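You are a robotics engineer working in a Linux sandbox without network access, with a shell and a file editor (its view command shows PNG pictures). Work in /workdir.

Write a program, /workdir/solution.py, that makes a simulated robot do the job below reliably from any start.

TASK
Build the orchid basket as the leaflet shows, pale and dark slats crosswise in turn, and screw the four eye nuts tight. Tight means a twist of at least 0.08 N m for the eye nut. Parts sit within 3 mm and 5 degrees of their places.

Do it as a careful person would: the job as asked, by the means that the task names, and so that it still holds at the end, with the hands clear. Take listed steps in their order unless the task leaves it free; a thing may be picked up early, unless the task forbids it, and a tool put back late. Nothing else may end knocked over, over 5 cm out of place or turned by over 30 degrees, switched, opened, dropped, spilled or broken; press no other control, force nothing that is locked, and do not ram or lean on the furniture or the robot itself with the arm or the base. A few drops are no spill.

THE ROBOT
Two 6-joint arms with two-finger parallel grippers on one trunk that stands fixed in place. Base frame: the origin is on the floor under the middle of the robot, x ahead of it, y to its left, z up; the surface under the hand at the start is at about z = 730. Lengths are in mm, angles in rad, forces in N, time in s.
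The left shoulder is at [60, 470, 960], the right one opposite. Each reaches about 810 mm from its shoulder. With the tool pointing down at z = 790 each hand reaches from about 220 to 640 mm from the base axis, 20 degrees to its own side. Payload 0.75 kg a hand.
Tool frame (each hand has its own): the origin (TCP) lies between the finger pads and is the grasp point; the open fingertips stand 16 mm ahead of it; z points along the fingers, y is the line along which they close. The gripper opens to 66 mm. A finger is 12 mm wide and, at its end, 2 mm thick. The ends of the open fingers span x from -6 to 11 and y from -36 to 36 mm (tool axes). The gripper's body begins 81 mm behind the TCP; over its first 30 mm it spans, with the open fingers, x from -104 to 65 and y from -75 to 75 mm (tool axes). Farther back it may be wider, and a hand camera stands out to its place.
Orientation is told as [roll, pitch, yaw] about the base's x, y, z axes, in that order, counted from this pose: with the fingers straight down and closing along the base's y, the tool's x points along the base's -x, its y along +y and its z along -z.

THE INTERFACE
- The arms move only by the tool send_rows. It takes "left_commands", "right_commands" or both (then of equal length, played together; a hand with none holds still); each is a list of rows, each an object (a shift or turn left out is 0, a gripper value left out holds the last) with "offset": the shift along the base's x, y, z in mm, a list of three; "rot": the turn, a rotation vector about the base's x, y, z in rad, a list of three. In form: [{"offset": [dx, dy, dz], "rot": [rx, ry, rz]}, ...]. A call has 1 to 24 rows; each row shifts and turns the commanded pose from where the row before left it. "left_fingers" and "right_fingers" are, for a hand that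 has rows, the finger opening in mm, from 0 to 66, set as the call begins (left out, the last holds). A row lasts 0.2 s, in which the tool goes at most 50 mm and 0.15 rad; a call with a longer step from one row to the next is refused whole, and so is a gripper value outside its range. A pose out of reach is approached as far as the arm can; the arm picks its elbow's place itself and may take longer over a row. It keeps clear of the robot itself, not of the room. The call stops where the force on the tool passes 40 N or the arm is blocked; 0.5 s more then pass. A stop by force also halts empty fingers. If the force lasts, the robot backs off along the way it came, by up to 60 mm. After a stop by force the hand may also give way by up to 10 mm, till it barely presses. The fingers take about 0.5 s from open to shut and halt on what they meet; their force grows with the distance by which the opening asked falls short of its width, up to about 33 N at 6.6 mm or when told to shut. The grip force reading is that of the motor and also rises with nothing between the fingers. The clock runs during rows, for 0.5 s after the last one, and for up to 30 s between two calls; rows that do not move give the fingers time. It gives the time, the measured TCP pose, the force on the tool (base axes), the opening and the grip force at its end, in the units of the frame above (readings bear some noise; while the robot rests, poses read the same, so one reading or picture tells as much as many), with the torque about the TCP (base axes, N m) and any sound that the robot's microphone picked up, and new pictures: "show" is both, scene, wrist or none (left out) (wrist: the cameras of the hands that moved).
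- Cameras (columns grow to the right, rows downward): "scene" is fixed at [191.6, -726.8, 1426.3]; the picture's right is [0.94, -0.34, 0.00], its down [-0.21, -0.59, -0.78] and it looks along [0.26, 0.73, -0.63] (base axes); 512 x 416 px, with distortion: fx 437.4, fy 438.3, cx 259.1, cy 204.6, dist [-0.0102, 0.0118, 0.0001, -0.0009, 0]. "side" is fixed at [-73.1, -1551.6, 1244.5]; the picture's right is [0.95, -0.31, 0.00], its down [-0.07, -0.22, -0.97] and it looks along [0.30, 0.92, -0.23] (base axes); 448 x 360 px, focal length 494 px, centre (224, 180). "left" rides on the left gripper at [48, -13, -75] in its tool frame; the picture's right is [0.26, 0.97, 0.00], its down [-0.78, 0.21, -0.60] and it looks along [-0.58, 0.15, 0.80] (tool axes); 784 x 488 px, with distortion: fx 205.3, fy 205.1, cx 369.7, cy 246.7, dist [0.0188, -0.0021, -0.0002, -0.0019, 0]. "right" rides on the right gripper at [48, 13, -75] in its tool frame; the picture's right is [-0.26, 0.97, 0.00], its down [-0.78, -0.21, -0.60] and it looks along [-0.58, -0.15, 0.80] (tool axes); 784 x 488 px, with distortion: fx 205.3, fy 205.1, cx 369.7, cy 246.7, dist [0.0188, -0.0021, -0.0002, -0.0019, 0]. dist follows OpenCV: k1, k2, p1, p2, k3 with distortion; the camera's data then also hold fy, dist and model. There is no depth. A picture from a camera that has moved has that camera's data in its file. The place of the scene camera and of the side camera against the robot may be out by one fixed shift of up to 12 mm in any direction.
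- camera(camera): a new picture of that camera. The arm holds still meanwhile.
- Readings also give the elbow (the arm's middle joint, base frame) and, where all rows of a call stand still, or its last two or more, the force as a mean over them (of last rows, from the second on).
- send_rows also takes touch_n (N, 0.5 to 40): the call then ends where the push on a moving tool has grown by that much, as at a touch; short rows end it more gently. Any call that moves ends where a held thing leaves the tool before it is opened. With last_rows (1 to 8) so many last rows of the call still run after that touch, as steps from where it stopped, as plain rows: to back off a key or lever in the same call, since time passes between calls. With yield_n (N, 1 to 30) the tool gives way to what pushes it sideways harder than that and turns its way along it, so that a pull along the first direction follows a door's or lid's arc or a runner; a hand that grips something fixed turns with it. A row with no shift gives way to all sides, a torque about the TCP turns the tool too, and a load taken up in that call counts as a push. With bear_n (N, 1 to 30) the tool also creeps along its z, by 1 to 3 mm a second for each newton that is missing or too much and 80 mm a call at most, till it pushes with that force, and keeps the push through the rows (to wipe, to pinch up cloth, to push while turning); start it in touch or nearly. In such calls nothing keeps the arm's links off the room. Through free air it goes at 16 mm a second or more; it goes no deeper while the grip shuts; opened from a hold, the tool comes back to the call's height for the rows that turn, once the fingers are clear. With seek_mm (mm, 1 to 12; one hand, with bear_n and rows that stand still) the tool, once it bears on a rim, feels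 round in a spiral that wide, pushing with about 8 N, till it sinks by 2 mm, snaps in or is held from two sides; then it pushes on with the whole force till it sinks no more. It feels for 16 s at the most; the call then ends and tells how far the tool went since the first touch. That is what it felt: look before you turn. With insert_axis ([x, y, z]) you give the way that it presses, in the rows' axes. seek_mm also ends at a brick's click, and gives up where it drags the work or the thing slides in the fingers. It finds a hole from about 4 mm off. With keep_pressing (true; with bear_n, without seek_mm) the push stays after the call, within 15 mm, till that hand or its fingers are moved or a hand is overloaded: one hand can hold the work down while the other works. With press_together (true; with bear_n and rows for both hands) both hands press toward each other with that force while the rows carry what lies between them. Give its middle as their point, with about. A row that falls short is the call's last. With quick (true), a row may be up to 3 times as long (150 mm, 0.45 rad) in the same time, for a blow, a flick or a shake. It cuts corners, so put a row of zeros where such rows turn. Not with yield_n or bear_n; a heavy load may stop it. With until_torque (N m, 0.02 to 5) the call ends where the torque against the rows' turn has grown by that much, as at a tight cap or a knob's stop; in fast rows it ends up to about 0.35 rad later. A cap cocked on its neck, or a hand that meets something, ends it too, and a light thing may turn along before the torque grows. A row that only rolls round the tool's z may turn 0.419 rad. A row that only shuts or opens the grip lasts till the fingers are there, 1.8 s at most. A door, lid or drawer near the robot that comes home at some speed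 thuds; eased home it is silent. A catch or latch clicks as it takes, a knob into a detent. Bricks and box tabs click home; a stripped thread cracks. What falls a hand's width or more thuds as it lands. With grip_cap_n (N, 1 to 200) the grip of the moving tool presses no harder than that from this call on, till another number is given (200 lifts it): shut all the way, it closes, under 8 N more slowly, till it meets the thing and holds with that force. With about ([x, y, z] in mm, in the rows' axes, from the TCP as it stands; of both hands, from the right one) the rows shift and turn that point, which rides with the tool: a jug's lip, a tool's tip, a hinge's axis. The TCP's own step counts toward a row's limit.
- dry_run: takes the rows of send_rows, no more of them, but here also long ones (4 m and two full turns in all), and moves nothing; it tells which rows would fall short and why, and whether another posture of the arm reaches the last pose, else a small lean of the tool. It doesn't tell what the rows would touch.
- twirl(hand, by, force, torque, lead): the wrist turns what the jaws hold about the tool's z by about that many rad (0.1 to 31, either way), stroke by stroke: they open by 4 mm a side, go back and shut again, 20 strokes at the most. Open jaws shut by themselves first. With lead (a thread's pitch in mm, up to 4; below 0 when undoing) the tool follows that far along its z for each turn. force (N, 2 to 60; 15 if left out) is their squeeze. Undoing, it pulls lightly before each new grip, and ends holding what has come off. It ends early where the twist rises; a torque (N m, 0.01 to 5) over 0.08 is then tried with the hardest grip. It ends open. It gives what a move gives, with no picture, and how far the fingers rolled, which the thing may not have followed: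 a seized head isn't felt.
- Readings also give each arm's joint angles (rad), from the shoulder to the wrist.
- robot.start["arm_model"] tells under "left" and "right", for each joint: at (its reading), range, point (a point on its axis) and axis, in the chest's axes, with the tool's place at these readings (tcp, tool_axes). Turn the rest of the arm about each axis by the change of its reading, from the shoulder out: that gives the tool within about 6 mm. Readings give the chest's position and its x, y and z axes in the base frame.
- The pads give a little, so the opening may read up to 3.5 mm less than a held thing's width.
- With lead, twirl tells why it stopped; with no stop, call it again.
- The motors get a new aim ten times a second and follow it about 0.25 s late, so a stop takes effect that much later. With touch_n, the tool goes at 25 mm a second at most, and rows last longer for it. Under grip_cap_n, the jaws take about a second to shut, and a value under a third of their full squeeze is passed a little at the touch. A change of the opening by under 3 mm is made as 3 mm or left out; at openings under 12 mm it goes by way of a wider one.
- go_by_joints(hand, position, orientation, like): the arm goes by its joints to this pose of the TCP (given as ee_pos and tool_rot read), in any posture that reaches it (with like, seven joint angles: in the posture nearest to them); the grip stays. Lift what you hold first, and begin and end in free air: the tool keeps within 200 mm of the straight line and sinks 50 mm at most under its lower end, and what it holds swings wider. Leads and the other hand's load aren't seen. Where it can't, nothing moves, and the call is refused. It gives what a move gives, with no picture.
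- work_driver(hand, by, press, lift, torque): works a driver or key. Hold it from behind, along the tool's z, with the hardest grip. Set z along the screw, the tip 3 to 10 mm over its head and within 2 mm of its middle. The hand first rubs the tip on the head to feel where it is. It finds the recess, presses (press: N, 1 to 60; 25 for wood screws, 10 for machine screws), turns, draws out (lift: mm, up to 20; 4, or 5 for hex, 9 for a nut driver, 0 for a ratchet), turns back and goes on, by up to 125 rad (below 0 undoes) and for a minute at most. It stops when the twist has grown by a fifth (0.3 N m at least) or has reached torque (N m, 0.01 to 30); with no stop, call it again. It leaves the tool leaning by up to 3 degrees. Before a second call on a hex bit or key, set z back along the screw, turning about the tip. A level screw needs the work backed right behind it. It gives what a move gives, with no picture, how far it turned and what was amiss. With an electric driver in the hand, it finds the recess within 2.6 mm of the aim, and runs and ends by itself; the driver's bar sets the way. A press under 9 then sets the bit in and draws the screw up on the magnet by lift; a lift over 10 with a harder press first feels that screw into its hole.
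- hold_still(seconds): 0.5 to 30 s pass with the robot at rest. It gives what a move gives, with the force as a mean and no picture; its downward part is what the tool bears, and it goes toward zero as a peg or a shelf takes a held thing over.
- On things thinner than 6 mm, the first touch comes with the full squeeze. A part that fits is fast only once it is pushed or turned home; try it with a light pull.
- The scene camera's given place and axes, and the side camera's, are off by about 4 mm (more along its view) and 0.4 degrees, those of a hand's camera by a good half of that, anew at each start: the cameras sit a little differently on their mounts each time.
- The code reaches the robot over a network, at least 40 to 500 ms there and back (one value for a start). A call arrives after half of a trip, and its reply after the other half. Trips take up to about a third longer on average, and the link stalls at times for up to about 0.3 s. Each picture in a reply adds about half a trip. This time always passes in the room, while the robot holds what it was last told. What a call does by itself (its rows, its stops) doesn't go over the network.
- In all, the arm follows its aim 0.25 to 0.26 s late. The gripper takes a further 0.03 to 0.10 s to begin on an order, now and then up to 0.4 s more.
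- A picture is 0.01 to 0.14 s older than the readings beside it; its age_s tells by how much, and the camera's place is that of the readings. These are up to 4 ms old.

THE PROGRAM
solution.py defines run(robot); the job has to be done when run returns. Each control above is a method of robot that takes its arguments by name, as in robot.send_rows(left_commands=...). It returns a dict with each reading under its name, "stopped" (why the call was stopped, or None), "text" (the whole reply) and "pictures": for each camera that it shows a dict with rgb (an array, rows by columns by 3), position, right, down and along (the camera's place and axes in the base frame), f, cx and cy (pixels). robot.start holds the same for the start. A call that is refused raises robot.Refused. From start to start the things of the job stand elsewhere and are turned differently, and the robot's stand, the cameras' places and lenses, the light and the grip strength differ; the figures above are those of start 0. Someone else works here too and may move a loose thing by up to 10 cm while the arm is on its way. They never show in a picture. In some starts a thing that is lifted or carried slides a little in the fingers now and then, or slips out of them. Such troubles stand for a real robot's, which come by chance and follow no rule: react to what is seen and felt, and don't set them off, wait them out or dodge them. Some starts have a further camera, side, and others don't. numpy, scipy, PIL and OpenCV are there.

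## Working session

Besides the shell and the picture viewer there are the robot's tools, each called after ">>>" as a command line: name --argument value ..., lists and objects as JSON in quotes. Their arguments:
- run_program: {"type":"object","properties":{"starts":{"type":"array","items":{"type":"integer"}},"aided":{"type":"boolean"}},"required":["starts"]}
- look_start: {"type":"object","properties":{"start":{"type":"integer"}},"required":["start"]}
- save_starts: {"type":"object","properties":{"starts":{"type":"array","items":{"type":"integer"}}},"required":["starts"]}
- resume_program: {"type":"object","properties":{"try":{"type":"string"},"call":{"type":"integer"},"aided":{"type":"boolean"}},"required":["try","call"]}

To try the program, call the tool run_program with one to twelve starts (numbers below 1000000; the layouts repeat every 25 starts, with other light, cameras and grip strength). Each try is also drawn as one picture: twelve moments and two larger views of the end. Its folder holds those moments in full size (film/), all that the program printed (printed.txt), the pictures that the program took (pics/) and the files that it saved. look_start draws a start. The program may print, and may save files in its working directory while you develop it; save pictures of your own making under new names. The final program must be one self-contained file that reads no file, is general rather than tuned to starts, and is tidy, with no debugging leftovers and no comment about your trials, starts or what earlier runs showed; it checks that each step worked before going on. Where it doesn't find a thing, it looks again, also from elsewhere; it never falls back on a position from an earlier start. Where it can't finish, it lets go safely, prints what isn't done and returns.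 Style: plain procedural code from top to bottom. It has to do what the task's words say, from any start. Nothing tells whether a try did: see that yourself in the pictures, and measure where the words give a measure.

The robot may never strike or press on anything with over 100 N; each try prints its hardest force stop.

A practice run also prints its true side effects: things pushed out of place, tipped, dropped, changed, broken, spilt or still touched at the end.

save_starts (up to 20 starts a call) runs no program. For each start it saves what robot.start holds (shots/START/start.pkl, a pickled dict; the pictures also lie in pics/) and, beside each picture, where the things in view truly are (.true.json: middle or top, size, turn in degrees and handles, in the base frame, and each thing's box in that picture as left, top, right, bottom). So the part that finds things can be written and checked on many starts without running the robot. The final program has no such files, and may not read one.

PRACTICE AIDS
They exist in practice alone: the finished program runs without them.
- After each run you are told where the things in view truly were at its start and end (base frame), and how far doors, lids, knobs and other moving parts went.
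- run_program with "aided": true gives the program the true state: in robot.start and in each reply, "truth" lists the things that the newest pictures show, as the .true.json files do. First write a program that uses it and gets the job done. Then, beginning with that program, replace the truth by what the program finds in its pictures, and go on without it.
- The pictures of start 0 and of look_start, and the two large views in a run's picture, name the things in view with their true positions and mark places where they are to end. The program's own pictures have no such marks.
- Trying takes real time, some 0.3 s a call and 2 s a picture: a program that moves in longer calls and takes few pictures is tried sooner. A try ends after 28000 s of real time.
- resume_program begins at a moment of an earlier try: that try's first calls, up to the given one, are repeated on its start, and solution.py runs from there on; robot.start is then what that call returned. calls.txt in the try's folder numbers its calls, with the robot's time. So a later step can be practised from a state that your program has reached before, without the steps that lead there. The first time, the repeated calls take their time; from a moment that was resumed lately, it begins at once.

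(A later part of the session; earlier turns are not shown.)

View /tmp/b.png

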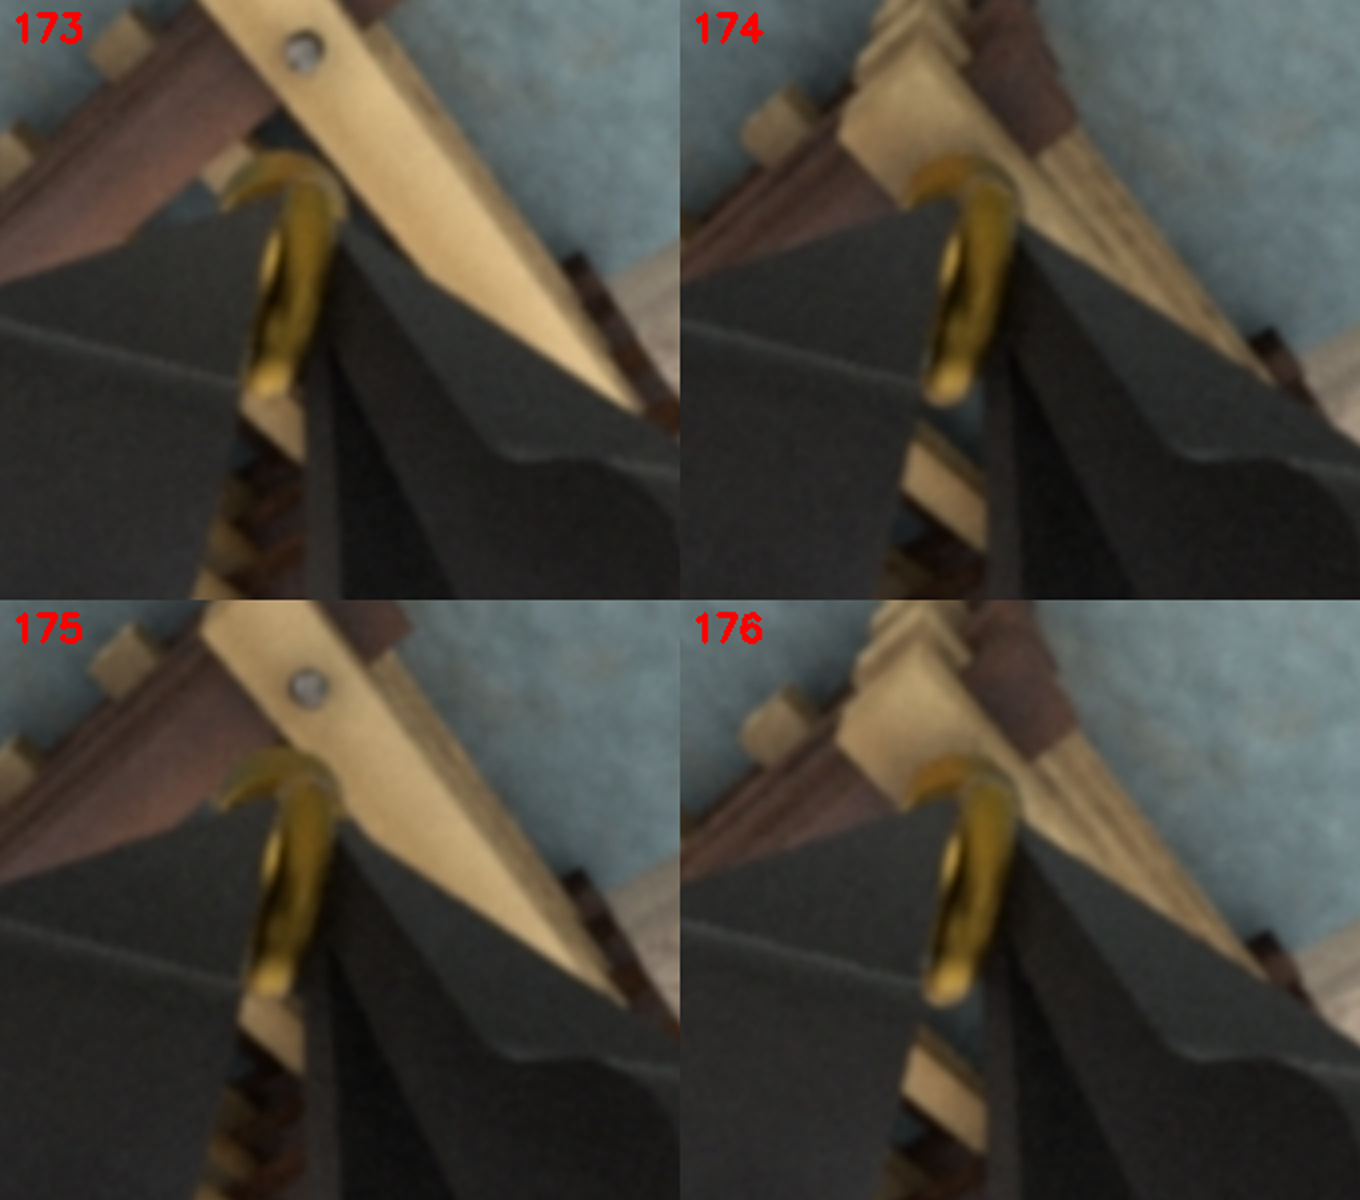

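```bash
cd /workdir; for s in 42 43 46 50 51; do echo "=== $s"; awk '/== start nut/{n=1; printf "rod %s\n",$4} n&&/^held nut/{sub(/\(array.*/,""); print "   ",$0} n&&/^nut gap/{print "       ",$0} /^nut on|TROUBLE/{if(n){print "   ",$0; n=0}}' runs/020_start$s/log.txt | awk '/^rod/{k=0} {k++; if (k<=4 || /nut on|TROUBLE/) print}'; done | cut -c1-150
```

```text
=== 42
rod 3
    held nut [  0.55  -0.06   0.48 -30.1  -25.44 -42.35] 0.9 
    held nut [   3.69    0.49    0.34  -13.05 -139.65    0.85] 0.93 
        nut gap [ 0.28  3.6  -0.4 ] [ 0.03 -0.13  0.99]
    TROUBLE a nut does not go on 870
rod 3
    held nut [  0.17  -0.13   0.36  22.17  22.16 -37.08] 0.91 
    held nut [  0.25  -0.24   0.34  14.28   9.43 -73.43] 0.9 
        nut gap [ 0.72  0.07 -1.31] [-0.01 -0.02  1.  ]
    nut on 3 [ 0.58  0.25 -1.07] [-0.01  0.    1.  ] -0.17 0.9 turned 5.3
rod 1
    held nut [ -0.66   0.23   0.23  32.66  26.16 -40.83] 0.89 
    held nut [ -2.08  -0.24   0.77  19.95  73.61 -27.85] 0.91 
        nut gap [ 3.17 -1.21  0.32] [ 0.03 -0.07  1.  ]
    TROUBLE a nut does not go on 1159
rod 1
    held nut [  1.02  -0.19   1.03 -30.95 -25.48 -49.39] 0.89 
    held nut [  0.86   0.05   0.92 -24.18 -27.71 -26.05] 0.89 
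        nut gap [ 0.41  1.23 -1.39] [-0.   -0.04  1.  ]
    nut on 1 [ 0.27  0.61 -1.98] [-0.01 -0.01  1.  ] 0.17 0.87 turned 5.3
rod 0
    held nut [-1.4  -0.46  0.92 23.58 52.48 57.4 ] 0.85 
    held nut [ -9.82  -0.32   3.06   1.79 377.84 -82.49] 0.88 
        nut gap [-3.52  5.26  1.33] [ 0.25 -0.27  0.93]
    TROUBLE a nut has slid in the fingers 1408
rod 0
    held nut [  1.71  -0.19   0.53 -31.7  -83.28  80.24] 0.82 
    held nut [   6.41    1.17    1.66   -9.14 -227.37   44.76] 0.84 
        nut gap [-2.21  4.48 -0.03] [ 0.15 -0.16  0.98]
    TROUBLE a nut has slid in the fingers 1465
rod 0
    held nut [  1.09  -0.06   0.45 -30.23 -61.84  71.16] 0.84 
    held nut [  1.    -0.18   0.27 -20.03 -22.   -42.19] 0.82 
        nut gap [ 0.2   0.92 -1.23] [ 0.   -0.03  1.  ]
    nut on 0 [ 0.19  0.56 -2.16] [-0.   -0.01  1.  ] 0.29 0.85 turned 5.3
rod 2
    TROUBLE the hand met something 1709
rod 2
    held nut [ -0.25   0.21   0.61 -12.4    3.91 -50.03] 0.91 
    held nut [   3.1     0.07    0.75  -13.71 -160.83  -41.62] 0.94 
        nut gap [-0.67  5.26 -0.01] [ 0.02 -0.15  0.99]
    nut on 2 [ 0.26  0.09 -1.65] [-0.01  0.01  1.  ] -0.29 0.86 turned 5.3
=== 43
rod 3
    held nut [ -0.07   0.47   1.07 -20.93 -10.32 -74.55] 0.9 
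    held nut [   3.67    1.      1.09  -18.99 -174.06  -19.87] 0.91 
        nut gap [-2.62  2.76  0.45] [ 0.04 -0.17  0.99]
    TROUBLE a nut does not go on 1032
rod 3
    held nut [  0.24  -0.49   1.42  26.62   2.4  -71.27] 0.9 
    held nut [  1.47  -0.7    1.89  35.38 -36.5  -36.27] 0.9 
        nut gap [-1.11 -0.12 -1.22] [-0.05  0.02  1.  ]
    nut on 3 [-0.32 -0.   -3.39] [-0.01  0.    1.  ] -0.22 0.89 turned 5.3
rod 1
    held nut [ -0.23  -0.39   1.32  21.42   7.7  -59.53] 0.9 
    held nut [ -0.17  -0.46   1.93  30.84   4.94 -65.41] 0.87 
        nut gap [-0.79  0.57 -1.09] [-0.03 -0.03  1.  ]
    nut on 1 [ 0.12  0.22 -3.77] [-0.01 -0.    1.  ] 0.18 0.87 turned 5.3
rod 2
    held nut [  1.43   0.25   1.21 -24.15 -41.53 -30.86] 0.88 
    held nut [  1.44  -0.07   0.39 -26.67 -52.18 -12.73] 0.89 
        nut gap [-0.67 -0.23 -1.92] [-0.03 -0.05  1.  ]
    nut on 2 [-0.8  -0.05 -3.59] [-0.01  0.01  1.  ] -0.46 0.89 turned 5.3
rod 0
    held nut [ -2.48  -0.01   1.45  15.93  54.35 -52.9 ] 0.87 
    held nut [ -4.58  -0.6    2.7   15.08 116.08 -55.34] 0.93 
        nut gap [-0.95  1.34 -0.76] [ 0.03 -0.11  0.99]
    nut on 0 [ 0.02 -0.01 -4.5 ] [-0.  0.  1.] -1.54 0.0 turned 5.3
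=== 46
rod 3
    held nut [-0.19 -0.67  1.67 24.4   3.07  0.79] 0.91 
    held nut [ -0.04  -0.62   1.63  20.69  -3.58 -48.09] 0.91 
        nut gap [ 0.85 -0.54 -1.19] [-0.02 -0.01  1.  ]
    nut on 3 [ 0.83  0.28 -4.03] [-0.01 -0.01  1.  ] 0.1 0.89 turned 5.3
rod 1
    held nut [ -1.78   0.04   0.79  13.49  61.13 -52.41] 0.87 
    held nut [ -1.76   0.3    0.69  19.56  56.11 -34.88] 0.89 
        nut gap [ 0.21  1.08 -0.72] [ 0.03 -0.05  1.  ]
    nut on 1 [-0.  -0.  -4.5] [0. 0. 1.] -1.59 0.0 turned 5.3
=== 50
rod 3
    held nut [ -0.89   0.27   0.47  20.65  21.12 -23.17] 0.9 
    held nut [ -0.79   0.17   0.54  14.93  14.3  -43.48] 0.91 
        nut gap [ 0.68  0.29 -2.04] [-0.01 -0.02  1.  ]
    nut on 3 [ 0.76  0.54 -3.13] [-0.01 -0.01  1.  ] 0.12 0.88 turned 5.3
rod 1
    held nut [-2.43  0.5   0.72 21.23 60.89 10.43] 0.9 
    held nut [ -4.06  -0.1    1.58  17.18 118.81   8.67] 0.94 
        nut gap [-1.43  1.82  1.3 ] [ 0.08 -0.08  0.99]
    TROUBLE a nut does not go on 942
rod 1
    held nut [  2.2   -0.07   0.9  -13.44 -58.02   1.84] 0.9 
    held nut [   4.58    0.23    1.41  -15.38 -156.23    2.52] 0.92 
        nut gap [-2.86  3.11  0.91] [ 0.11 -0.11  0.99]
    TROUBLE a nut does not go on 1017
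rod 1
    held nut [ -0.16  -0.34   0.13 -17.1   12.52 -17.81] 0.89 
    held nut [  1.53  -0.66   0.2  -22.01 -39.44  -9.51] 0.88 
        nut gap [-0.18  1.06 -0.63] [ 0.02 -0.04  1.  ]
    TROUBLE a nut does not go on 1094
rod 1
    held nut [ -0.28  -0.49   0.13 -22.69  20.15  -3.15] 0.88 
    held nut [  1.49  -0.55   0.59 -32.91 -37.99  10.95] 0.87 
        nut gap [-0.21  1.34 -0.74] [ 0.01 -0.05  1.  ]
    nut on 1 [ 0.43  0.98 -3.  ] [-0.01 -0.01  1.  ] -2.68 0.86 turned 5.3
rod 2
    held nut [-2.01 -0.12  0.59 16.27 56.35 22.53] 0.9 
    held nut [ -1.44   0.15   0.52  14.14  31.64 -41.66] 0.91 
        nut gap [-0.29 -0.13 -1.38] [-0.01 -0.03  1.  ]
    nut on 2 [ 0.45 -0.16 -1.86] [-0.  0.  1.] -0.15 0.88 turned 5.3
rod 0
    held nut [  0.21   0.09   0.26   2.96 -26.58   4.76] 0.87 
    held nut [-2.28  0.45  0.01  6.58 63.4   3.52] 0.79 
        nut gap [-0.69  1.56 -2.83] [ 0.05 -0.04  1.  ]
    nut on 0 [ 0.53  0.36 -1.14] [0.   0.01 1.  ] 0.51 0.93 turned 5.3
=== 51
rod 3
    held nut [-1.79  0.22  0.6  31.66 57.62 74.71] 0.89 
    held nut [-0.95  0.2   0.74 23.84 32.44  8.38] 0.9 
        nut gap [ 1.31  0.91 -1.02] [-0.   -0.04  1.  ]
    nut on 3 [ 0.85  0.86 -1.41] [-0.01 -0.01  1.  ] 0.23 0.89 turned 5.3
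rod 1
    held nut [-1.53  0.37  0.55 20.15 34.39 38.21] 0.87 
    held nut [-1.24  0.04  0.23 14.95 25.35 69.53] 0.86 
        nut gap [ 0.51  0.65 -1.15] [ 0.01 -0.03  1.  ]
    nut on 1 [-0.2  -0.27 -0.21] [0.01 0.01 1.  ] 0.5 0.92 turned 5.3
rod 0
    held nut [-2.3   0.25  0.35  5.97 61.5  16.77] 0.87 
    held nut [ -9.3   -3.08   2.47 -55.63 342.97  18.28] 0.78 
        nut gap [-7.4   1.22  0.85] [ 0.32 -0.09  0.94]
    TROUBLE a nut does not go on 1289
rod 0
    held nut [-2.56 -0.3   0.93 -0.91 56.34 -0.99] 0.88 
    held nut [ -3.04  -1.18   0.1  -15.51  98.19  10.66] 0.63 
        nut gap [-1.35  0.18 -1.55] [ 0.09 -0.03  1.  ]
    nut on 0 [-0.    0.04  0.27] [0.   0.01 1.  ] 0.63 0.9 turned 5.3
rod 2
    held nut [ -0.18   0.07   0.71  21.68  12.57 -42.31] 0.91 
    held nut [  0.02   0.27   0.28  28.09  -1.3  -70.7 ] 0.88 
        nut gap [ 1.04  0.44 -1.13] [-0.03 -0.02  1.  ]
    nut on 2 [ 0.25 -0.04 -1.09] [-0.01  0.    1.  ] 0.09 0.84 turned 5.3
```

```bash
cd /workdir; for s in 43 42; do echo "=== $s"; grep -E "^held|^== (pick|slat|put)|TROUBLE|MISS|STOP|^gaps|^lag" runs/020_start$s/log.txt | sed 's/(array.*\]), \([0-9.]*\), \([0-9.]*\))/ w \1 f \2/; s/; the commanded.*//' | cut -c1-130 | head -$([ $s = 43 ] && echo 95 || echo 60); done
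```

```text
=== 43
== pick left pale [470.85 220.81 746.75] lean 0 [ 3.03  0.   10.24]
== put [297.61 449.63 746.75] 0.78
held pale [ -2.39   1.46   0.95   0.91 -21.58  -5.65] 0.93  w 15.0 f 21.4
== pick left dark [471.19 264.86 746.93] lean 0 [ 3.04  0.   10.06]
== put [519.19 264.5  746.93] -0.01
held dark [ -1.15   1.02  -0.55   0.84 -32.53 -11.09] 0.97  w 15.0 f 20.8
== pick left dark [471.99 352.99 746.54] lean 0 [ 3.02  0.   10.46]
== put [519.99 352.71 746.54] -0.01
held dark [ -1.86   0.67   0.65   0.39 -31.74  -3.92] 0.93  w 15.0 f 20.8
== pick left dark [471.46 308.7  746.65] lean 0 [ 3.03 -0.   10.34]
== put [519.46 308.28 746.65] -0.01
held dark [ -1.39   1.34   0.61   0.22 -29.36  -5.49] 0.96  w 15.0 f 20.6
== pick left nut [305.32 239.96 748.86] lean 0 [ 0.12 10.69 21.65]
== put [333.41 425.35 748.86] 2.35
held nut [  0.66   2.13  -2.71 -34.5   -7.14   9.75] 0.88  w 27.2 f 20.9
== pick left nut [297.15 329.37 749.04] lean 0 [-1.86 10.84 20.82]
== put [511.78 219.91 749.04] -2.36
held nut [   5.39    3.53   -1.15  -48.68 -226.29  -14.69] 0.87  w 25.5 f 20.3
== pick left base [439.64  75.68 739.2 ] lean 0 [-69.88 -74.12 104.91]
== put [320.2  273.45 739.  ] -1.58
held base [ -1.59  -1.48  -2.74 -26.28  18.53   7.38] 0.86  w 4.3 f 20.5
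== pick left pale [306.82  77.17 746.02] lean 0.0 [27. -0. 11.]
== slat 0
held pale [-0.09 -0.95  1.33 -2.18 11.84 -1.41] 0.93  w 15.0 f 21.1
lag 0.15782361712604143 [ 3.6 -0.7  4.7]
held pale [-0.11 -1.21  1.02 -3.96 20.4  -2.18] 0.9  w 15.0 f 20.7
gaps [0.75 0.53 0.75 0.51] [-7.36 -8.87]
== pick left pale [472.24 397.46 746.57] lean 0.0 [-27.   0.  11.]
== slat 1
held pale [  1.42   0.61   3.91   2.4  -21.67 -11.93] 0.9  w 15.0 f 21.2
lag -0.10899264730039704 [ 1.3 -0.7  4.3]
held pale [  0.34   0.45   3.62   4.63 -41.93 -11.16] 0.89  w 15.0 f 21.0
gaps [ 0.71  0.05  0.69 -0.76] [-9.27 -6.55]
== pick left pale [472.33 441.78 746.51] lean 0.0 [-27.   0.  11.]
== slat 2
held pale [ -4.49   1.     3.53   0.76 -25.72  -9.79] 0.89  w 15.0 f 21.0
lag 1.9599870755899929 [ 0.7  0.6 15.2]
held pale [ -5.66   0.46   7.09   2.86 -33.04  -8.77] 0.93  w 15.4 f 21.4
gaps [ 0.68 -0.8   0.65 -1.14] [-2.35  0.41]
MISS 2
held pale [ -5.98   0.83   8.47   4.98 -39.89  -8.18] 0.87  w 15.0 f 21.2
TROUBLE a slat has slid in the fingers 211
== pick left pale [473.75 442.29 746.38] lean 0.0 [-27.   0.  11.]
STOP 250 stopped in row 5 (left hand): the held thing left the tool
TROUBLE the hand met something 250
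== pick left pale [466.02 442.96 746.37] lean 0.0 [-27.   0.  11.]
== slat 2
STOP 283 stopped in row 5 (left hand): the held thing left the tool
TROUBLE the hand met something 283
== pick left pale [436.27 444.87 746.38] lean 0.0 [27. -0. 11.]
== slat 2
held pale [  0.94  -0.6    4.72  -2.11 -15.72 -11.45] 0.93  w 15.0 f 21.3
lag 1.6492310452207448 [ 0.7  1.4 16.3]
held pale [ 1.95 -0.75  9.18 -3.49 -6.07 -8.85] 0.89  w 15.3 f 20.9
gaps [-0.85  0.35 -0.87  0.99] [ 0.39 -2.28]
MISS 2
held pale [ 2.22 -0.47  9.91 -7.06 -1.15 -9.01] 0.81  w 15.0 f 21.1
TROUBLE a slat has slid in the fingers 327
== pick left pale [438.41 445.38 746.48] lean 0.0 [27. -0. 11.]
== slat 2
held pale [  0.59  -1.21   4.3   -1.44 -15.97  -4.47] 0.89  w 15.0 f 20.8
lag 0.5537988146126054 [0.5 0.5 7.3]
held pale [ 1.65 -0.96  6.76 -4.3  -2.52 -5.37] 0.91  w 15.3 f 20.9
gaps [0.36 0.57 0.33 0.42] [-0.71 -3.79]
MISS 2
held pale [ 1.46 -0.99  7.44 -8.11  0.12 -3.54] 0.89  w 15.0 f 21.1
lag 1.0234268386526537 [ 1.5  0.9 12.7]
held pale [  2.29  -0.66  12.9  -10.91   1.77  -2.87] 0.91  w 15.4 f 20.7
gaps [-0.9   0.5  -0.91  0.37] [ 0.4  -1.34]
MISS 2
held pale [  2.    -0.61  13.65 -14.41   5.38  -2.61] 0.85  w 15.0 f 20.9
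TROUBLE a slat has slid in the fingers 387
== pick left pale [438.34 445.62 746.44] lean 0.0 [27. -0. 11.]
== slat 2
held pale [  0.68  -0.82   3.36  -0.94 -18.38  -2.3 ] 0.85  w 15.0 f 20.9
lag 1.0498588060410157 [ 1.1 -0.8 14.4]
held pale [  1.25  -0.96   6.57  -2.02 -11.75  -4.7 ] 0.93  w 15.3 f 20.9
gaps [-0.85  1.02 -0.87  0.42] [ 0.26 -2.22]
MISS 2
held pale [  1.59  -1.15   7.31  -4.2  -10.3   -4.68] 0.89  w 15.0 f 20.7
lag 0.548394879985608 [0.8 1.2 9. ]
held pale [ 2.51 -0.71  8.78 -9.18  6.88 -6.04] 0.92  w 15.1 f 20.3
gaps [ 1.38  0.09  1.35 -0.23] [-5.56 -8.35]
== pick left pale [296.41 447.64 745.93] lean 0.0 [-27.   0.  11.]
== slat 3
held pale [  0.09   0.69   0.47   1.03 -10.48  -9.41] 0.86  w 15.0 f 21.1
lag 0.41667991803149107 [ 1.3 -1.2  5.4]
held pale [ -0.18   0.93   0.25   3.12 -11.58 -10.45] 0.92  w 15.0 f 20.8
gaps [-0.77  0.52 -0.77 -0.3 ] [-9.92 -9.81]
== pick left dark [263.13  77.46 745.93] lean 0.0 [27. -0. 11.]
== slat 4
held dark [-0.42 -0.79  1.23 -2.65 11.12  3.84] 0.91  w 15.0 f 21.3
lag -0.5037402933396606 [ 2.6 -0.6  4.1]
held dark [-0.32 -0.7   1.27 -3.69 10.27  1.7 ] 0.84  w 15.0 f 21.0
gaps [-0.    0.44 -0.01 -0.13] [-9.16 -9.41]
=== 42
== pick left pale [468.67 349.38 746.09] lean 0 [ 3.    0.   10.91]
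== put [516.67 349.23 746.09] -0.0
held pale [  0.46   0.36   0.82   0.08 -10.46  -7.36] 0.94  w 14.8 f 21.5
== pick left dark [468.45 261.47 746.12] lean 0 [ 3.    0.01 10.88]
== put [516.45 261.35 746.12] -0.0
held dark [ 1.12  0.34  0.34  0.07 -5.12 -2.78] 0.97  w 14.8 f 21.4
== pick left dark [468.58 305.19 746.05] lean 0 [ 3.    0.   10.95]
== put [516.58 305.09 746.05] -0.0
held dark [ 0.81  0.36 -0.06  0.14 -7.34 -2.29] 0.94  w 14.8 f 21.1
== pick left dark [468.54 217.46 745.91] lean 0 [ 3.   -0.01 11.09]
TROUBLE a part is not where it was 66
== pick left dark [439.52 207.77 746.13] lean 0 [ 3.   -0.01 10.87]
== put [522.89 220.91 746.13] -0.0
held dark [ 1.27  0.33 -0.06  0.25 -5.08 -6.13] 0.89  w 14.8 f 20.8
== pick right nut [253.73 164.82 749.18] lean 0.55 [ 1.41 12.63 19.96]
== put [ 353.45 -138.41  749.18] -2.36
held nut [ -4.45   2.92  -0.05  34.03 181.87  73.8 ] 0.88  w 25.5 f 20.6
== pick right nut [314.21 181.84 749.11] lean 0.55 [ 0.09 12.59 20.44]
== put [ 305.21 -198.22  749.11] 3.14
held nut [ -4.4    1.43  -0.74  57.49 143.42  38.54] 0.82  w 27.0 f 20.5
== pick left base [438.4   28.5  739.05] lean 0 [-69.88 -74.12 104.9 ]
== put [319.13 280.73 739.  ] -1.57
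held base [ -0.38  -2.58  -1.93 -21.15  10.86  -5.9 ] 0.87  w 4.6 f 20.7
== pick left pale [312.49 -45.27 745.95] lean 0.0 [27. -0. 11.]
== slat 0
held pale [ 0.25 -0.31  1.18 -1.57 20.75 -2.5 ] 0.91  w 14.8 f 21.3
lag -0.095667039323871 [ 2.3 -0.4  5.1]
held pale [ 0.42 -0.33  1.22 -3.6  29.15 -4.79] 0.93  w 14.8 f 20.8
gaps [ 0.32  0.13  0.31 -0.17] [-8.   -9.39]
== pick left pale [468.49 173.66 746.16] lean 0.0 [27. -0. 11.]
== slat 1
held pale [  0.65   0.05   1.    -0.88 -13.13  -7.93] 0.89  w 14.8 f 20.8
lag -0.6309716932081528 [ 1.3 -0.6  4.4]
held pale [ 1.01 -0.57  0.61 -2.01 -0.51 -8.03] 0.92  w 14.8 f 20.7
gaps [-0.4   0.68 -0.41  0.19] [-7.27 -9.  ]
== pick left pale [517.09 348.36 746.23] lean 0.0 [-27.   0.  11.]
== slat 2
held pale [ -0.32   0.3    1.27   1.95 -14.04  -0.61] 0.96  w 14.8 f 21.3
lag -0.5586946730243199 [ 1.6 -0.6  4.8]
held pale [-0.26  0.25  0.92  4.19 -9.49 -2.07] 0.95  w 14.8 f 20.7
gaps [-0.04  0.11 -0.04 -0.04] [-9.34 -9.49]
== pick left pale [468.5  393.36 746.11] lean 0.0 [-27.   0.  11.]
== slat 3
held pale [  0.36   0.     1.39   3.37 -16.71  -5.56] 0.93  w 14.8 f 20.7
lag -0.9687789215354314 [ 1.  -0.4  5.5]
held pale [  0.1    0.41   1.17   5.09 -17.67  -4.93] 0.95  w 14.8 f 20.9
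gaps [-0.63  0.49 -0.64 -0.29] [-10.58 -10.24]
== pick left dark [261.51  28.88 745.85] lean 0.0 [27. -0. 11.]
== slat 4
held dark [ 0.15 -0.24  1.07 -1.84  7.9  -5.59] 0.84  w 14.8 f 21.3
lag -0.3229290385031618 [ 0.1 -0.4  4.8]
held dark [ 0.24  0.07  0.84 -2.1   5.34 -4.94] 0.9  w 14.8 f 21.1
gaps [ 0.34  0.14  0.34 -0.45] [-9.39 -9.17]
== pick left dark [522.93 220.59 746.14] lean 0.0 [-27.   0.  11.]
== slat 5
held dark [ 0.69 -0.05 -1.16  1.78 23.74 -5.52] 0.86  w 14.8 f 21.1
lag -1.1260128683411494 [2.4 0.  5. ]
held dark [ 0.94  0.1  -0.93  3.14 25.42 -6.35] 0.93  w 14.8 f 20.9
gaps [ 0.41 -0.27  0.41 -0.18] [-9.5  -9.57]
== pick left pale [468.63 437.36 746.04] lean 0.0 [-27.   0.  11.]
```

```bash
cd /workdir; for s in 41 42 43 45 46 47 51; do echo "=== $s picks: $(grep -c '== pick' runs/020_start$s/log.txt)"; grep -E "^== (pick|slat|put|start)|left the tool|^closed|  go |^held" runs/020_start$s/log.txt | awk '/== pick/{p=$0; ph="lift"; n++} /^== (slat|put|start)/{ph="carry"} /^held/{ph="after"} /left the tool/{print n, p, ph, $2, $6}' | cut -c1-140; done; grep -n "" runs/020_start45/calls.txt | sed -n 100,108p | cut -c1-400
```

```text
=== 41 picks: 12
5 == pick left pale [318.69  12.31 744.8 ] lean 0.0 [-27.   0.  11.] lift 92 5
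6 == pick left pale [309.61  12.68 745.81] lean 0.0 [27. -0. 11.] lift 126 5
=== 42 picks: 53
15 == pick left pale [468.63 437.36 746.04] lean 0.0 [-27.   0.  11.] lift 328 5
20 == pick left dark [513.38 303.5  746.26] lean 0.0 [-27.   0.  11.] carry 454 4
25 == pick left pale [366.47 -31.04 745.41] lean 0.0 [-27.   0.  11.] lift 564 5
49 == pick left nut [280.65 -50.52 739.01] lean 0.0 [ 0.  0. 31.] carry 1709 2
50 == pick left nut [283.11 -34.93 749.36] lean 0 [ 0.04 10.51 21.54] lift 1742 5
=== 43 picks: 49
11 == pick left pale [473.75 442.29 746.38] lean 0.0 [-27.   0.  11.] lift 250 5
12 == pick left pale [466.02 442.96 746.37] lean 0.0 [-27.   0.  11.] carry 283 5
27 == pick right pale [ 467.2  -201.24  745.92] lean 0 [ 2.99 -0.   11.08] lift 728 5
=== 45 picks: 6
6 == pick left base [488.58  35.05 738.79] lean 0 [-69.88 -74.13 104.93] carry 105 10
=== 46 picks: 37
33 == pick left nut [646.44 150.6  749.66] lean -0.68 [ 0.05  9.98 26.87] carry 900 4
=== 47 picks: 15
8 == pick left pale [570.77 402.29 746.14] lean 0.0 [-27.   0.  11.] lift 156 5
=== 51 picks: 50
9 == pick left pale [611.99 400.42 745.88] lean 0.0 [-27.   0.  11.] lift 173 5
13 == pick left dark [348.97 -40.93 746.06] lean 0.0 [27. -0. 11.] carry 277 4
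25 == pick left pale [393.72 -18.56 746.06] lean 0.0 [-27.   0.  11.] lift 559 5
40 == pick left nut [ 367.01 -174.77  749.35] lean 0.78 [ 0.02 12.39 22.57] lift 1151 5
45 == pick left nut [371.23  -5.48 739.  ] lean 0.0 [ 0.  0. 31.] lift 1331 5
100:100 242.6 s go_by_joints
101:101 242.9 s camera
102:102 244.4 s go_by_joints
103:103 245.8 s send_rows
104:104 247.7 s send_rows
105:105 251.0 s send_rows
106:106 252.1 s go_by_joints
107:107 253.6 s send_rows
108:108 255.7 s send_rows
```

```bash
cd /workdir; cat src/p4_plan.py
```

```text
# ---------------------------------------------------------------- keeping clear

BODY = np.array([[-29., -79, -129, 29, 79, -77], [-108, -26, -154, -16, 26, -81], [16, -32, -104, 71, 32, -64],
                 [-45, -45, -250, 45, 45, -125]])
FINGER = np.array([[-3., 0, 10, 9, 4.6, 16], [-4, 0, 4, 11, 6.2, 10], [-8, 0, -20, 20, 12.7, 4], [-12, 0, -81, 22, 29, -20]])
EXTENT = {'pale': np.r_[-SLAT, SLAT], 'dark': np.r_[-SLAT, SLAT], 'base': np.array([-90., -80, 0, 90, 80, 14]),
          'nut': np.array([-13.4, -8.1, 0, 13.4, 8.1, 34.4])}
ROBOT_EDGE = np.array([[165, y, z, 12] for y in range(-600, 601, 20) for z in (770, 805, 842)]
                      + [[120, side * y, z, 45] for side in (-1, 1) for y in (420, 470, 520) for z in (890, 940)], float)
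SLAT_BEADS = np.array([[x, 0, 1, 8] for x in np.linspace(-84, 84, 29)])
MARKS = {'pale': SLAT_BEADS[::2, :3], 'dark': SLAT_BEADS[::2, :3], 'nut': [[0, 0, 3], [-8, 0, 21], [8, 0, 21], [0, 0, 29]]}
ROD_BEADS = np.array([[x, y, z, 2.5] for x, y, _ in RODS for z in np.arange(ROD_TOP - 2.5, 14, -8)])


def placed(T, beads):
    return np.c_[apply(T, beads[:, :3]), beads[:, 3]]


def beads_of(thing):
    return placed(thing.pose, nut_beads()[::3] if thing.kind == 'nut' else SLAT_BEADS)


def basket_beads(pose, built):
    nuts = [placed(shift(*RODS[n][:2], ROD_TOP), np.array([[0., 0, z, 14] for z in (5, 21)])) for n in W.turns]
    return placed(pose, np.concatenate([ROD_BEADS] + nuts + [placed(b.pose, SLAT_BEADS) for b in BASE[:2] + built]))


def obstacles(*but):
    """Everything that a hand must miss, as balls (x, y, z, radius)."""
    parts = [beads_of(t) for t in W.things if not any(t is other for other in but)]
    if not any(other.kind == 'base' for other in but):
        parts.append(basket_beads(W.base, W.built))
    return np.concatenate(parts + [ROBOT_EDGE])


def corners(T, boxes):
    picks = np.array([[i, j, k] for i in (0, 3) for j in (1, 4) for k in (2, 5)])
    return apply(T, boxes[:, picks].reshape(-1, 3))


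def overhang(thing):
    """How far a thing lies under the edge of the robot's stand."""
    return max(0, 186 - corners(thing.pose, EXTENT[thing.kind][None])[:, 0].min())


def gap_to(T, boxes, beads):
    points = apply(inv(T), beads[:, :3])[:, None]
    outside = np.maximum(np.maximum(boxes[:, :3] - points, points - boxes[:, 3:]), 0)
    return (np.sqrt((outside ** 2).sum(2).min(1)) - beads[:, 3]).min(initial=99)


def is_clear(hand, T, width, beads, spare=0.):
    """Tells whether the hand can stand at T: in reach, off the mat, off these balls and within the workplace."""
    if not reachable(hand, T, spare):
        return False
    x, y, z = apply(inv(W.mat), corners(T, BODY)).T
    if z.min() < 2 or (x - 0.35 * z).max() > MAT[0] + 40 or np.maximum(y, -y - z).max() > MAT[1] + 125:
        return False
    finger = FINGER + np.array([0, 1, 0, 0, 1, 0]) * width / 2
    boxes = np.concatenate([BODY, finger, finger[:, [0, 4, 2, 3, 1, 5]] * [1, -1, 1, 1, -1, 1]])
    return gap_to(T, boxes, beads[norm(beads[:, :3] - T[:3, 3] + 80 * T[:3, 2]) < 210]) > 1.5 + spare / 2


def can_work(hand, T, width, beads, spare=0.):
    """Tells whether the hand can come straight down to T."""
    return all(is_clear(hand, shift(z=z) @ T, width, beads, spare) for z in (0, 18, 45))


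def raised(hand, T, z, upright=False):
    """The pose lifted to this height and drawn toward the shoulder as far as need be."""
    T = shift(z=max(0, z - T[2, 3])) @ T
    if upright:
        T[:3, :3] = Rotation.align_vectors([[0, 0, -1]], [T[:3, 2]])[0].as_matrix() @ T[:3, :3]
    inward = (SHOULDER[hand] - T[:3, 3]) * [1, 1, 0]
    steps = [shift(*inward / norm(inward) * step) @ T for step in range(0, 200, 10)]
    return next((step for step in steps if reachable(hand, step)), T)


def way_to(hand, start, end, width, beads, load=None):
    """Poses that lead from start to end over all obstacles, as low as can be; load is a kind and its pose in the tool."""
    def passable(T, margin):
        gaps = np.array([T[:3, 3] - start[:3, 3], T[:3, 3] - end[:3, 3]])
        if norm(gaps).min() < 6:
            return True
        wider = beads + [0, 0, 0, min(margin, 0.4 * norm(gaps[:, :2]).min())]
        if not is_clear(hand, T, width, wider, -2):
            return False
        return not load or (corners(T @ load[1], EXTENT[load[0]][None])[:, 2].min() > MAT_Z + 8
                            and gap_to(T @ load[1], EXTENT[load[0]][None], wider) > 4)

    heights = [max(start[2, 3], end[2, 3])] + [z for z in (850, 905, 935, 965) if z > max(start[2, 3], end[2, 3])]
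    for margin, detour, z, upright in product((12, 6, 1), (False, True), heights, (False, True)):
        poses = [raised(hand, T, z, flag) for T, flag in ((start, False), (start, upright), (end, upright), (end, False))]
        if detour:
            poses[2:2] = [raised(hand, shift(x=max(0, 370 - T[0, 3])) @ T, z) for T in poses[1:3]]
        poses = [T for T, before in zip(poses + [end], [start] + poses) if not np.allclose(T, before)]
        if all(passable(T, margin) for a, b in zip([start] + poses, poses) for T in between(hand, a, b, 14)):
            return poses or [end]
    return None


# ---------------------------------------------------------------- choosing grasps and places

SLAT_GRIP = shift(-27, 0, 11) @ DOWN
NUT_GRIP = shift(z=31) @ DOWN
TURN_UP = ((-0.68, 0.93), (0.78, -0.8))


def pinch(thing, point, yaw, lean, roll, size, width, lowest):
    """A grasp with the pads on this point of the thing and the lowest fingertip at this height.

    Its tool is where the hand comes to, its hold where the hand is once the pads have squared the thing."""
    T = rot(z=yaw) @ rot(x=roll) @ rot(y=-lean) @ DOWN
    pad, point = np.array([3 + 3 * np.sin(lean), 0, 16]), apply(thing.pose, point)
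    tips = apply(T, [[x, y, 16] - pad for x in (-3, 9) for y in (-width / 2, width / 2)])
    pad[2] -= (point[2] + tips[:, 2].min() - lowest) / -T[2, 2]
    T[:3, 3] = point - T[:3, :3] @ pad
    square = shift(*point) @ rot(z=yaw) @ rot(x=-roll) @ rot(z=-yaw) @ shift(*-point) @ T
    return SimpleNamespace(tool=inv(thing.pose) @ T, hold=inv(thing.pose) @ square, size=size, width=width, lean=lean)


def grip_at(G, size, width):
    return SimpleNamespace(tool=G, hold=G, size=size, width=width, lean=0.)


def working_grasps(thing):
    """The grasps with which a thing can be fitted, or a lying nut be stood up."""
    if thing.kind != 'nut':
        return [grip_at(rot(z=flip) @ shift(x=along) @ SLAT_GRIP, 16, width)
                for width in (30, 24) for along in (0, -8, 6) for flip in (0, np.pi)]
    if standing(thing.pose):
        return [grip_at(rot(z=flip) @ NUT_GRIP, 5.8, 24) for flip in (0, np.pi)]
    yaw = np.arctan2(thing.pose[1, 2], thing.pose[0, 2])
    return [pinch(thing, [0, 0, RING_CENTRE], yaw + np.pi * (lean > 0), lean, 0, 26.8, 40, MAT_Z - 0.5) for lean, _ in TURN_UP]


def carrying_grasps(thing):
    """All grasps by which a thing can be moved, the plainest first."""
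    T, leans, flips = thing.pose, (0, -0.3, 0.3, -0.55, 0.55, -0.68, 0.78), (0, np.pi)
    if thing.kind == 'base':
        ways = [(abs(lean) + abs(turn), (rod + [0, 0, ROD_TOP - 16], yaw_of(T) + np.arctan2(rod[0], -rod[1]) + turn + flip, lean, 0, 5, 24,
                                        MAT_Z + ROD_TOP - 30)) for rod in RODS for turn in (0, -0.8, 0.8, 1.57) for lean in leans[:3] for flip in flips]
    elif thing.kind != 'nut':
        ways = [(abs(lean) + 2 * abs(roll) + abs(x) / 150 - width / 60, ([x, 0, 0], yaw_of(T) + flip, lean, roll, 16, width, MAT_Z + 2 - 6 * abs(roll)))
                for x in (0, -27, 27, -55, 55) for lean in leans for roll in (0, -0.15, 0.15, -0.3, 0.3, -0.48, 0.48) for flip in flips for width in (30, 23)]
    elif standing(T):
        ways = [(abs(lean) + turn, ([0, 0, RING_CENTRE], yaw_of(T) + turn + flip, lean, 0, size, size + 16, MAT_Z + 12))
                for turn, size in ((0, 5.8), (np.pi / 2, 26.8)) for lean in leans for flip in flips]
    else:
        yaw = np.arctan2(T[1, 2], T[0, 2])
        ways = [(abs(lean) + abs(turn) / 3 - room / 40, ([0, 0, along], yaw + turn + flip, lean, 0, size, size + room, MAT_Z - 0.5))
                for turn, along, size in [(np.pi / 2, 16.5, 34.4)] + [(turn, 21, 26.8) for turn in (0, -0.3, 0.3, -0.6, 0.6)]
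                for lean in leans for flip in flips for room in (14, 8)]
    return [pinch(thing, *way) for _, way in sorted(ways, key=lambda way: way[0])]


def usable(hand, pose, grasps, beads, spare=0.):
    return (grasp for grasp in grasps if can_work(hand, pose @ grasp.tool, grasp.width, beads, spare))


def room_from(site, kind, spots):
    """By how much a thing, given by spots along it, keeps off the room that the basket needs at this site."""
    spots = apply(inv(site), spots)[..., :2]
    return np.minimum(np.abs(spots).max(-1).min(-1) - SLAT[0] - (24 if kind == 'nut' else 14), np.abs(spots.mean(-2)).max(-1) - 145)


def free_places(thing, beads, yaws):
    """Poses on the mat, with room around them and off the building site, the nearest first."""
    x, y, yaw = (a.ravel() for a in np.meshgrid(np.arange(10 - MAT[0], MAT[0], 12), np.arange(10 - MAT[1], MAT[1], 12), yaws))
    own = np.r_[apply(inv(W.mat), thing.pose[:3, 3])[:2], yaws[0]] + np.outer(np.arange(-80, 81, 4), [np.cos(yaws[0]), np.sin(yaws[0]), 0])
    x, y, yaw = np.c_[np.array([x, y, yaw]), own.T]
    tilt = lying(0, 0, thing.pose[2, 3] - MAT_Z, -yaws[0]) @ inv(W.mat) @ thing.pose
    tilt[:2, 3] = 0
    tilt[2, 3] = thing.pose[2, 3] - MAT_Z
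    marks = apply(tilt, MARKS[thing.kind])
    c, s = np.cos(yaw)[:, None], np.sin(yaw)[:, None]
    spots = np.stack([x[:, None] + c * marks[:, 0] - s * marks[:, 1], y[:, None] + s * marks[:, 0] + c * marks[:, 1]], -1)
    borne = spots if thing.kind == 'nut' else spots[:, 5:-5]
    good = (np.abs(borne) < MAT - (22 if thing.kind == 'nut' else 5)).all((1, 2))
    spots = apply(W.mat, np.dstack([spots, np.zeros(spots.shape[:2])]))
    good &= (room_from(W.site, thing.kind, spots) > 8) & (room_from(W.base, thing.kind, spots) > 8)
    room = np.zeros(len(good))
    room[good] = cKDTree(beads[:, :2]).query(spots[good][..., :2])[0].min(1)
    order = np.argsort(norm(spots.mean(1) - thing.pose[:3, 3]) + 20 * np.abs(wrap(yaw - yaws[0])) - 15 * np.minimum(room, 34))
    return [W.mat @ lying(x[n], y[n], 0, yaw[n]) @ tilt for n in order if room[n] > 23]


def heading(thing):
    way = thing.pose[:, 2] if thing.kind == 'nut' and not standing(thing.pose) else thing.pose[:, 0]
    return np.arctan2(way[1], way[0]) - yaw_of(W.mat)


def plan_move(thing, goals=('work', 'hand', 'any')):
    """A hand, a grasp and a new place: at best one from which the left hand can use the thing."""
    beads = obstacles(thing)
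    rest = [t for t in W.things if thing.kind == 'nut' and t.kind != 'nut']
    later = np.concatenate([obstacles(thing, *rest, SimpleNamespace(kind='base')), basket_beads(W.site, SEATS)])
    grasps = carrying_grasps(thing)
    holds = [(hand, grasp) for hand in HANDS for grasp in islice(usable(hand, thing.pose, grasps, beads), 10)]
    places = free_places(thing, beads, np.r_[heading(thing), np.arange(8) * np.pi / 4]) if holds else []
    for goal in goals:
        takers, next_grasps = {'work': (HANDS[:1], working_grasps(thing)[:2]), 'hand': (HANDS, grasps[:2]), 'any': (HANDS, grasps[:40])}[goal]
        for place in places:
            fitting = [(hand, grasp) for hand, grasp in holds if reachable(hand, place @ grasp.hold, 2)]
            if fitting and any(next(usable(hand, place, next_grasps, later, 5), None) for hand in takers):
                for hand, grasp in fitting:
                    if can_work(hand, place @ grasp.hold, grasp.width, beads, 2):
                        print('plan', goal, thing.kind, thing.pose[:2, 3], place[:2, 3])  #D
                        return hand, grasp, place
    return None


def plan_standing(nut, held, lean):
    """Where the left hand, at this lean, can set a nut that it holds so on its collar."""
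    beads, upright = obstacles(nut), SimpleNamespace(kind='nut', pose=shift(*nut.pose[:2, 3], MAT_Z))
    balls = placed(hand_pose(0, 0, 0, 0, lean) @ held, nut_beads())
    foot, drop = (hand_pose(0, 0, 0, 0, lean) @ held)[:2, 3], (balls[:, 2] - balls[:, 3]).min()
    for place in free_places(upright, beads, np.arange(12) * np.pi / 6):
        T = place @ hand_pose(*-foot, -drop, 0, lean)
        stood = place @ rot(z=np.pi / 2)
        if (reachable('left', T, 12) and can_work('left', T, 44, beads, 3)
                and next(usable('left', stood, working_grasps(upright), beads, 6), None)):
            return T, stood
    return None


def in_the_way(site):
    """The loose things that must go before the basket can stand at this site."""
    return [t for t in W.things if room_from(site, t.kind, apply(t.pose, MARKS[t.kind])) < 0]


def is_workable(site, spare=0.):
    rods = apply(site, RODS)
    distances = norm(rods[:, :2] - SHOULDER['left'][:2])
    return (distances.max() < 560 - 3 * spare and distances.min() > 200 + 3 * spare and rods[:, 0].min() > 205 + spare
            and site[1, 3] > 130 + 5 * spare
            and (np.abs(apply(inv(W.mat), rods)[:, :2]) < MAT + 3 - spare).all())


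def plan_any(things):
    """One of these things, and a plan to move it."""
    for goals in (['work'], ['hand', 'any']):
        for thing in things:
            plan = plan_move(thing, goals)
            if plan:
                return thing, plan
    return None


def plan_base_move():
    """The base as a thing, and a plan to carry it by one of its rods to the site."""
    base = SimpleNamespace(kind='base', pose=W.base)
    beads = obstacles(base)
    places = sorted((W.site @ rot(z=n * np.pi / 2) for n in range(4)), key=lambda T: norm(turn_of(inv(W.base) @ T)))
    return next(((base, ('left', grasp, place)) for grasp in usable('left', base.pose, carrying_grasps(base), beads, 2)
                 for place in places if can_work('left', place @ grasp.tool, grasp.width, beads, 4)), None)


def can_clear_site():
    """Tries the clearing of the site out in thought."""
    real, W.things = W.things, [SimpleNamespace(kind=t.kind, pose=t.pose) for t in W.things]
    for _ in in_the_way(W.site):
        move = plan_any(in_the_way(W.site))
        if not move:
            break
        move[0].pose = move[1][2]
    cleared = not in_the_way(W.site) and plan_base_move()
    W.things = real
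    return cleared


def choose_site():
    """Sets W.site to a place within the left hand's reach for which few things must be moved."""
    def cost(site):
        return (len(in_the_way(site)) + abs(norm(site[:2, 3] - SHOULDER['left'][:2]) - 380) / 150
                + site[0, 3] / 30 + max(0, 270 - site[1, 3]) / 50)

    sites = [W.mat @ shift(x, y) for x in np.arange(82 - MAT[0], MAT[0], 10) for y in np.arange(0, MAT[1], 11)]
    sites = sorted((site for site in sites if is_workable(site, 6)), key=cost)
    while sites:
        W.site = sites[0]
        print('site', W.site[:2, 3], len(in_the_way(W.site)))  #D
        if can_clear_site():
            return
        sites = [site for site in sites if norm(site[:2, 3] - W.site[:2, 3]) > 20]
    raise Trouble('the mat has no room for the basket')
```

```bash
cd /workdir; for s in 50 46 43 40; do echo == $s; awk '/== start nut/{printf "\nrod %s:",$4; n=1} n&&/^\[v/{printf " %s", substr($1,3)} /TROUBLE|== (pick|tighten)/{n=0}' runs/020_start$s/log.txt; echo; done; sed -n 950,995p runs/020_start40/log.txt | cut -c1-200
```

```text
== 50

rod 3: 169 170
rod 1: 200 201 202 203 204 205 206 207
rod 1: 224 225 226 227 228 229 230 231
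rod 1: 248 249 250 251 252 253 254 255
rod 1: 272 273
rod 2: 326 327
rod 0: 346 347
== 46

rod 3: 171 172
rod 1: 227 228
== 43

rod 3: 286 287 288 289 290 291 292 293
rod 3: 310 311
rod 1: 330 331
rod 2: 350 351
rod 0: 370 371
== 40

rod 3: 161 162
rod 1: 270 271
rod 0: 286 287
  go left [384.64  90.25 818.7 ] [-1.16  0.81  1.42  0.91  1.32 -2.2 ] [-0.02 -0.13  2.36]
[v157 call 675 t=1292 cpu=57]
held nut [ -1.06   1.82   0.35 -70.02  19.54  15.21] 0.86 (array([  4.4, -10.2,  -6.7]), array([0.02, 0.13, 0.05]), 27.0, 33.4)
  settle [-0.72  0.21 -1.11] [-1.7   3.75 -1.54  0.61  3.25 -1.64]
down [-1.55  2.32 -1.29 -2.37 -8.01  9.57] (array([-6. , 10.8, 11.5]), array([0.22, 0.03, 0.11]), 27.0, 33.2)
  go left [383.4   92.21 818.72] [-1.16  0.81  1.43  0.92  1.33 -2.2 ] [-1.63 -0.75 -0.6 ]
[v158 call 680 t=1300 cpu=57]
sight nut [390.03  95.33 739.58] [  1.7   -2.6    0.58  14.12   1.17 117.2 ] 0.81
== pick left nut [390.03  95.33 739.58] lean 0.0 [ 0.  0. 31.]
  go left [390.38  95.6  820.58] [-0.82  0.67  1.38 -0.08  1.13  0.09] [ 3.41 -2.95  3.84]
[v159 call 682 t=1311 cpu=57]
sight nut [389.17  94.21 739.01] [ -0.38   1.35  -0.59 -13.69  -0.46 -13.22] 0.91
  settle [-0.39  0.58 -1.5 ] [-1.33  5.73 -5.49  4.7   7.86  4.72]
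  settle [-0.71  0.55 -1.77] [-1.    0.98  4.8   2.03 -5.3  -6.9 ]
  settle [ 0.87  0.3  -0.38] [ 3.08  1.63 -1.69 -4.15 -0.04 10.95]
  settle [ 0.12 -0.24  0.45] [-0.06 -1.92  1.86 -0.29 -3.11 -2.92]
[v160 call 691 t=1320 cpu=58]
sight nut [389.16  94.38 739.04] [ 0.14 -0.08  0.03  0.82 -0.54 10.55] 0.9
STOP 693 stopped in row 1 (left hand): the force on the tool passed its limit at 40 N (the readings are from after the stop); the commanded pose is now the measured one
closed [-0.18  0.25  0.43] [ 0.92 -0.24  1.19 -3.77  3.7   0.97] (array([ 3.3, -2.2,  3.4]), array([ 0.3 ,  0.14, -0.1 ]), 5.2, 32.8)
  go left [389.2   94.39 820.04] [-0.83  0.67  1.38 -0.07  1.13  0.08] [ 3.99 -6.41 11.93]
== start nut 3
  go left [486.78 353.05 914.83] [-0.24  0.36  1.57 -0.07  1.25 -2.59] [ 5.55 -3.06 15.36]
[v161 call 696 t=1335 cpu=58]
held nut [  0.36   0.59   1.04  36.21 -34.71   6.03] 0.89 (array([-3.3,  1.9, -5.3]), array([ 0.01, -0.35, -0.03]), 5.2, 33.3)
sight base [425.04 417.07 738.34] [ 1.03  0.43 -1.04  0.02 -0.25 -3.51] 0.73
  settle [-0.04 -0.02 -0.13] [ 0.48 -0.57  1.29 -1.15 -1.72  0.  ]
  settle [ 0.31 -0.3  -0.16] [ 0.75  2.44 -3.51 -2.6   2.55 -3.02]
  settle [ 0.43  0.08 -0.54] [-1.34  3.24 -3.27  3.94  1.99  2.37]
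lag 0.7634366097499878 [ 2.8 -0.8  9. ]
[v162 call 704 t=1344 cpu=59]
held nut [  0.35   0.37   1.04  23.93 -44.73 -48.02] 0.9 (array([ 2.8, -0.8,  9. ]), array([ 0.07,  0.37, -0.01]), 5.5, 33.3)
sight base [424.35 417.02 738.34] [ 0.06 -0.69 -0.   -0.28  0.3  -1.75] 0.79
nut gap [ 0.73  0.39 -2.19] [-0.05  0.01  1.  ]
 turn 5.28 z -3.65 (array([ 4. , -0.4, 11.2]), array([0.07, 0.19, 0.01]), 5.2, 33.4) True
  go left [494.12 342.86 924.34] [-0.26  0.38  1.51 -0.07  1.29  2.69] [ 0.71 -0.58  3.41]
== tighten 3
  go left [494.12 342.86 924.34] [-0.26  0.38  1.51 -0.07  1.29 -0.44] [ 3.49 -0.14  8.81]
[v163 call 710 t=1363 cpu=59]
sight base [418.31 411.24 738.6 ] [  5.97  -5.86   0.26  -2.1   -2.22 -70.45] 0.55
nut on 3 [ 9.46 -2.53 15.61] [-0.03 -0.01  1.  ] -0.01 0.76 turned 5.3
TROUBLE a nut is not on its rod 710
  go left [270. 440. 980.] [-0.12 -0.46  2.29 -0.07  1.34 -0.15] [ 3.99 -1.68  1.2 ]
  go right [ 300. -110.  990.] [0.94 0.29 1.43 0.11 1.5  1.02] [-0.85 -0.81 -1.95]
[v164 call 714 t=1374 cpu=59]
  go right [400. -60. 960.] [ 0.87  0.52  1.16  0.03  1.33 -0.03] [-1.55 -1.22 -0.35]
```

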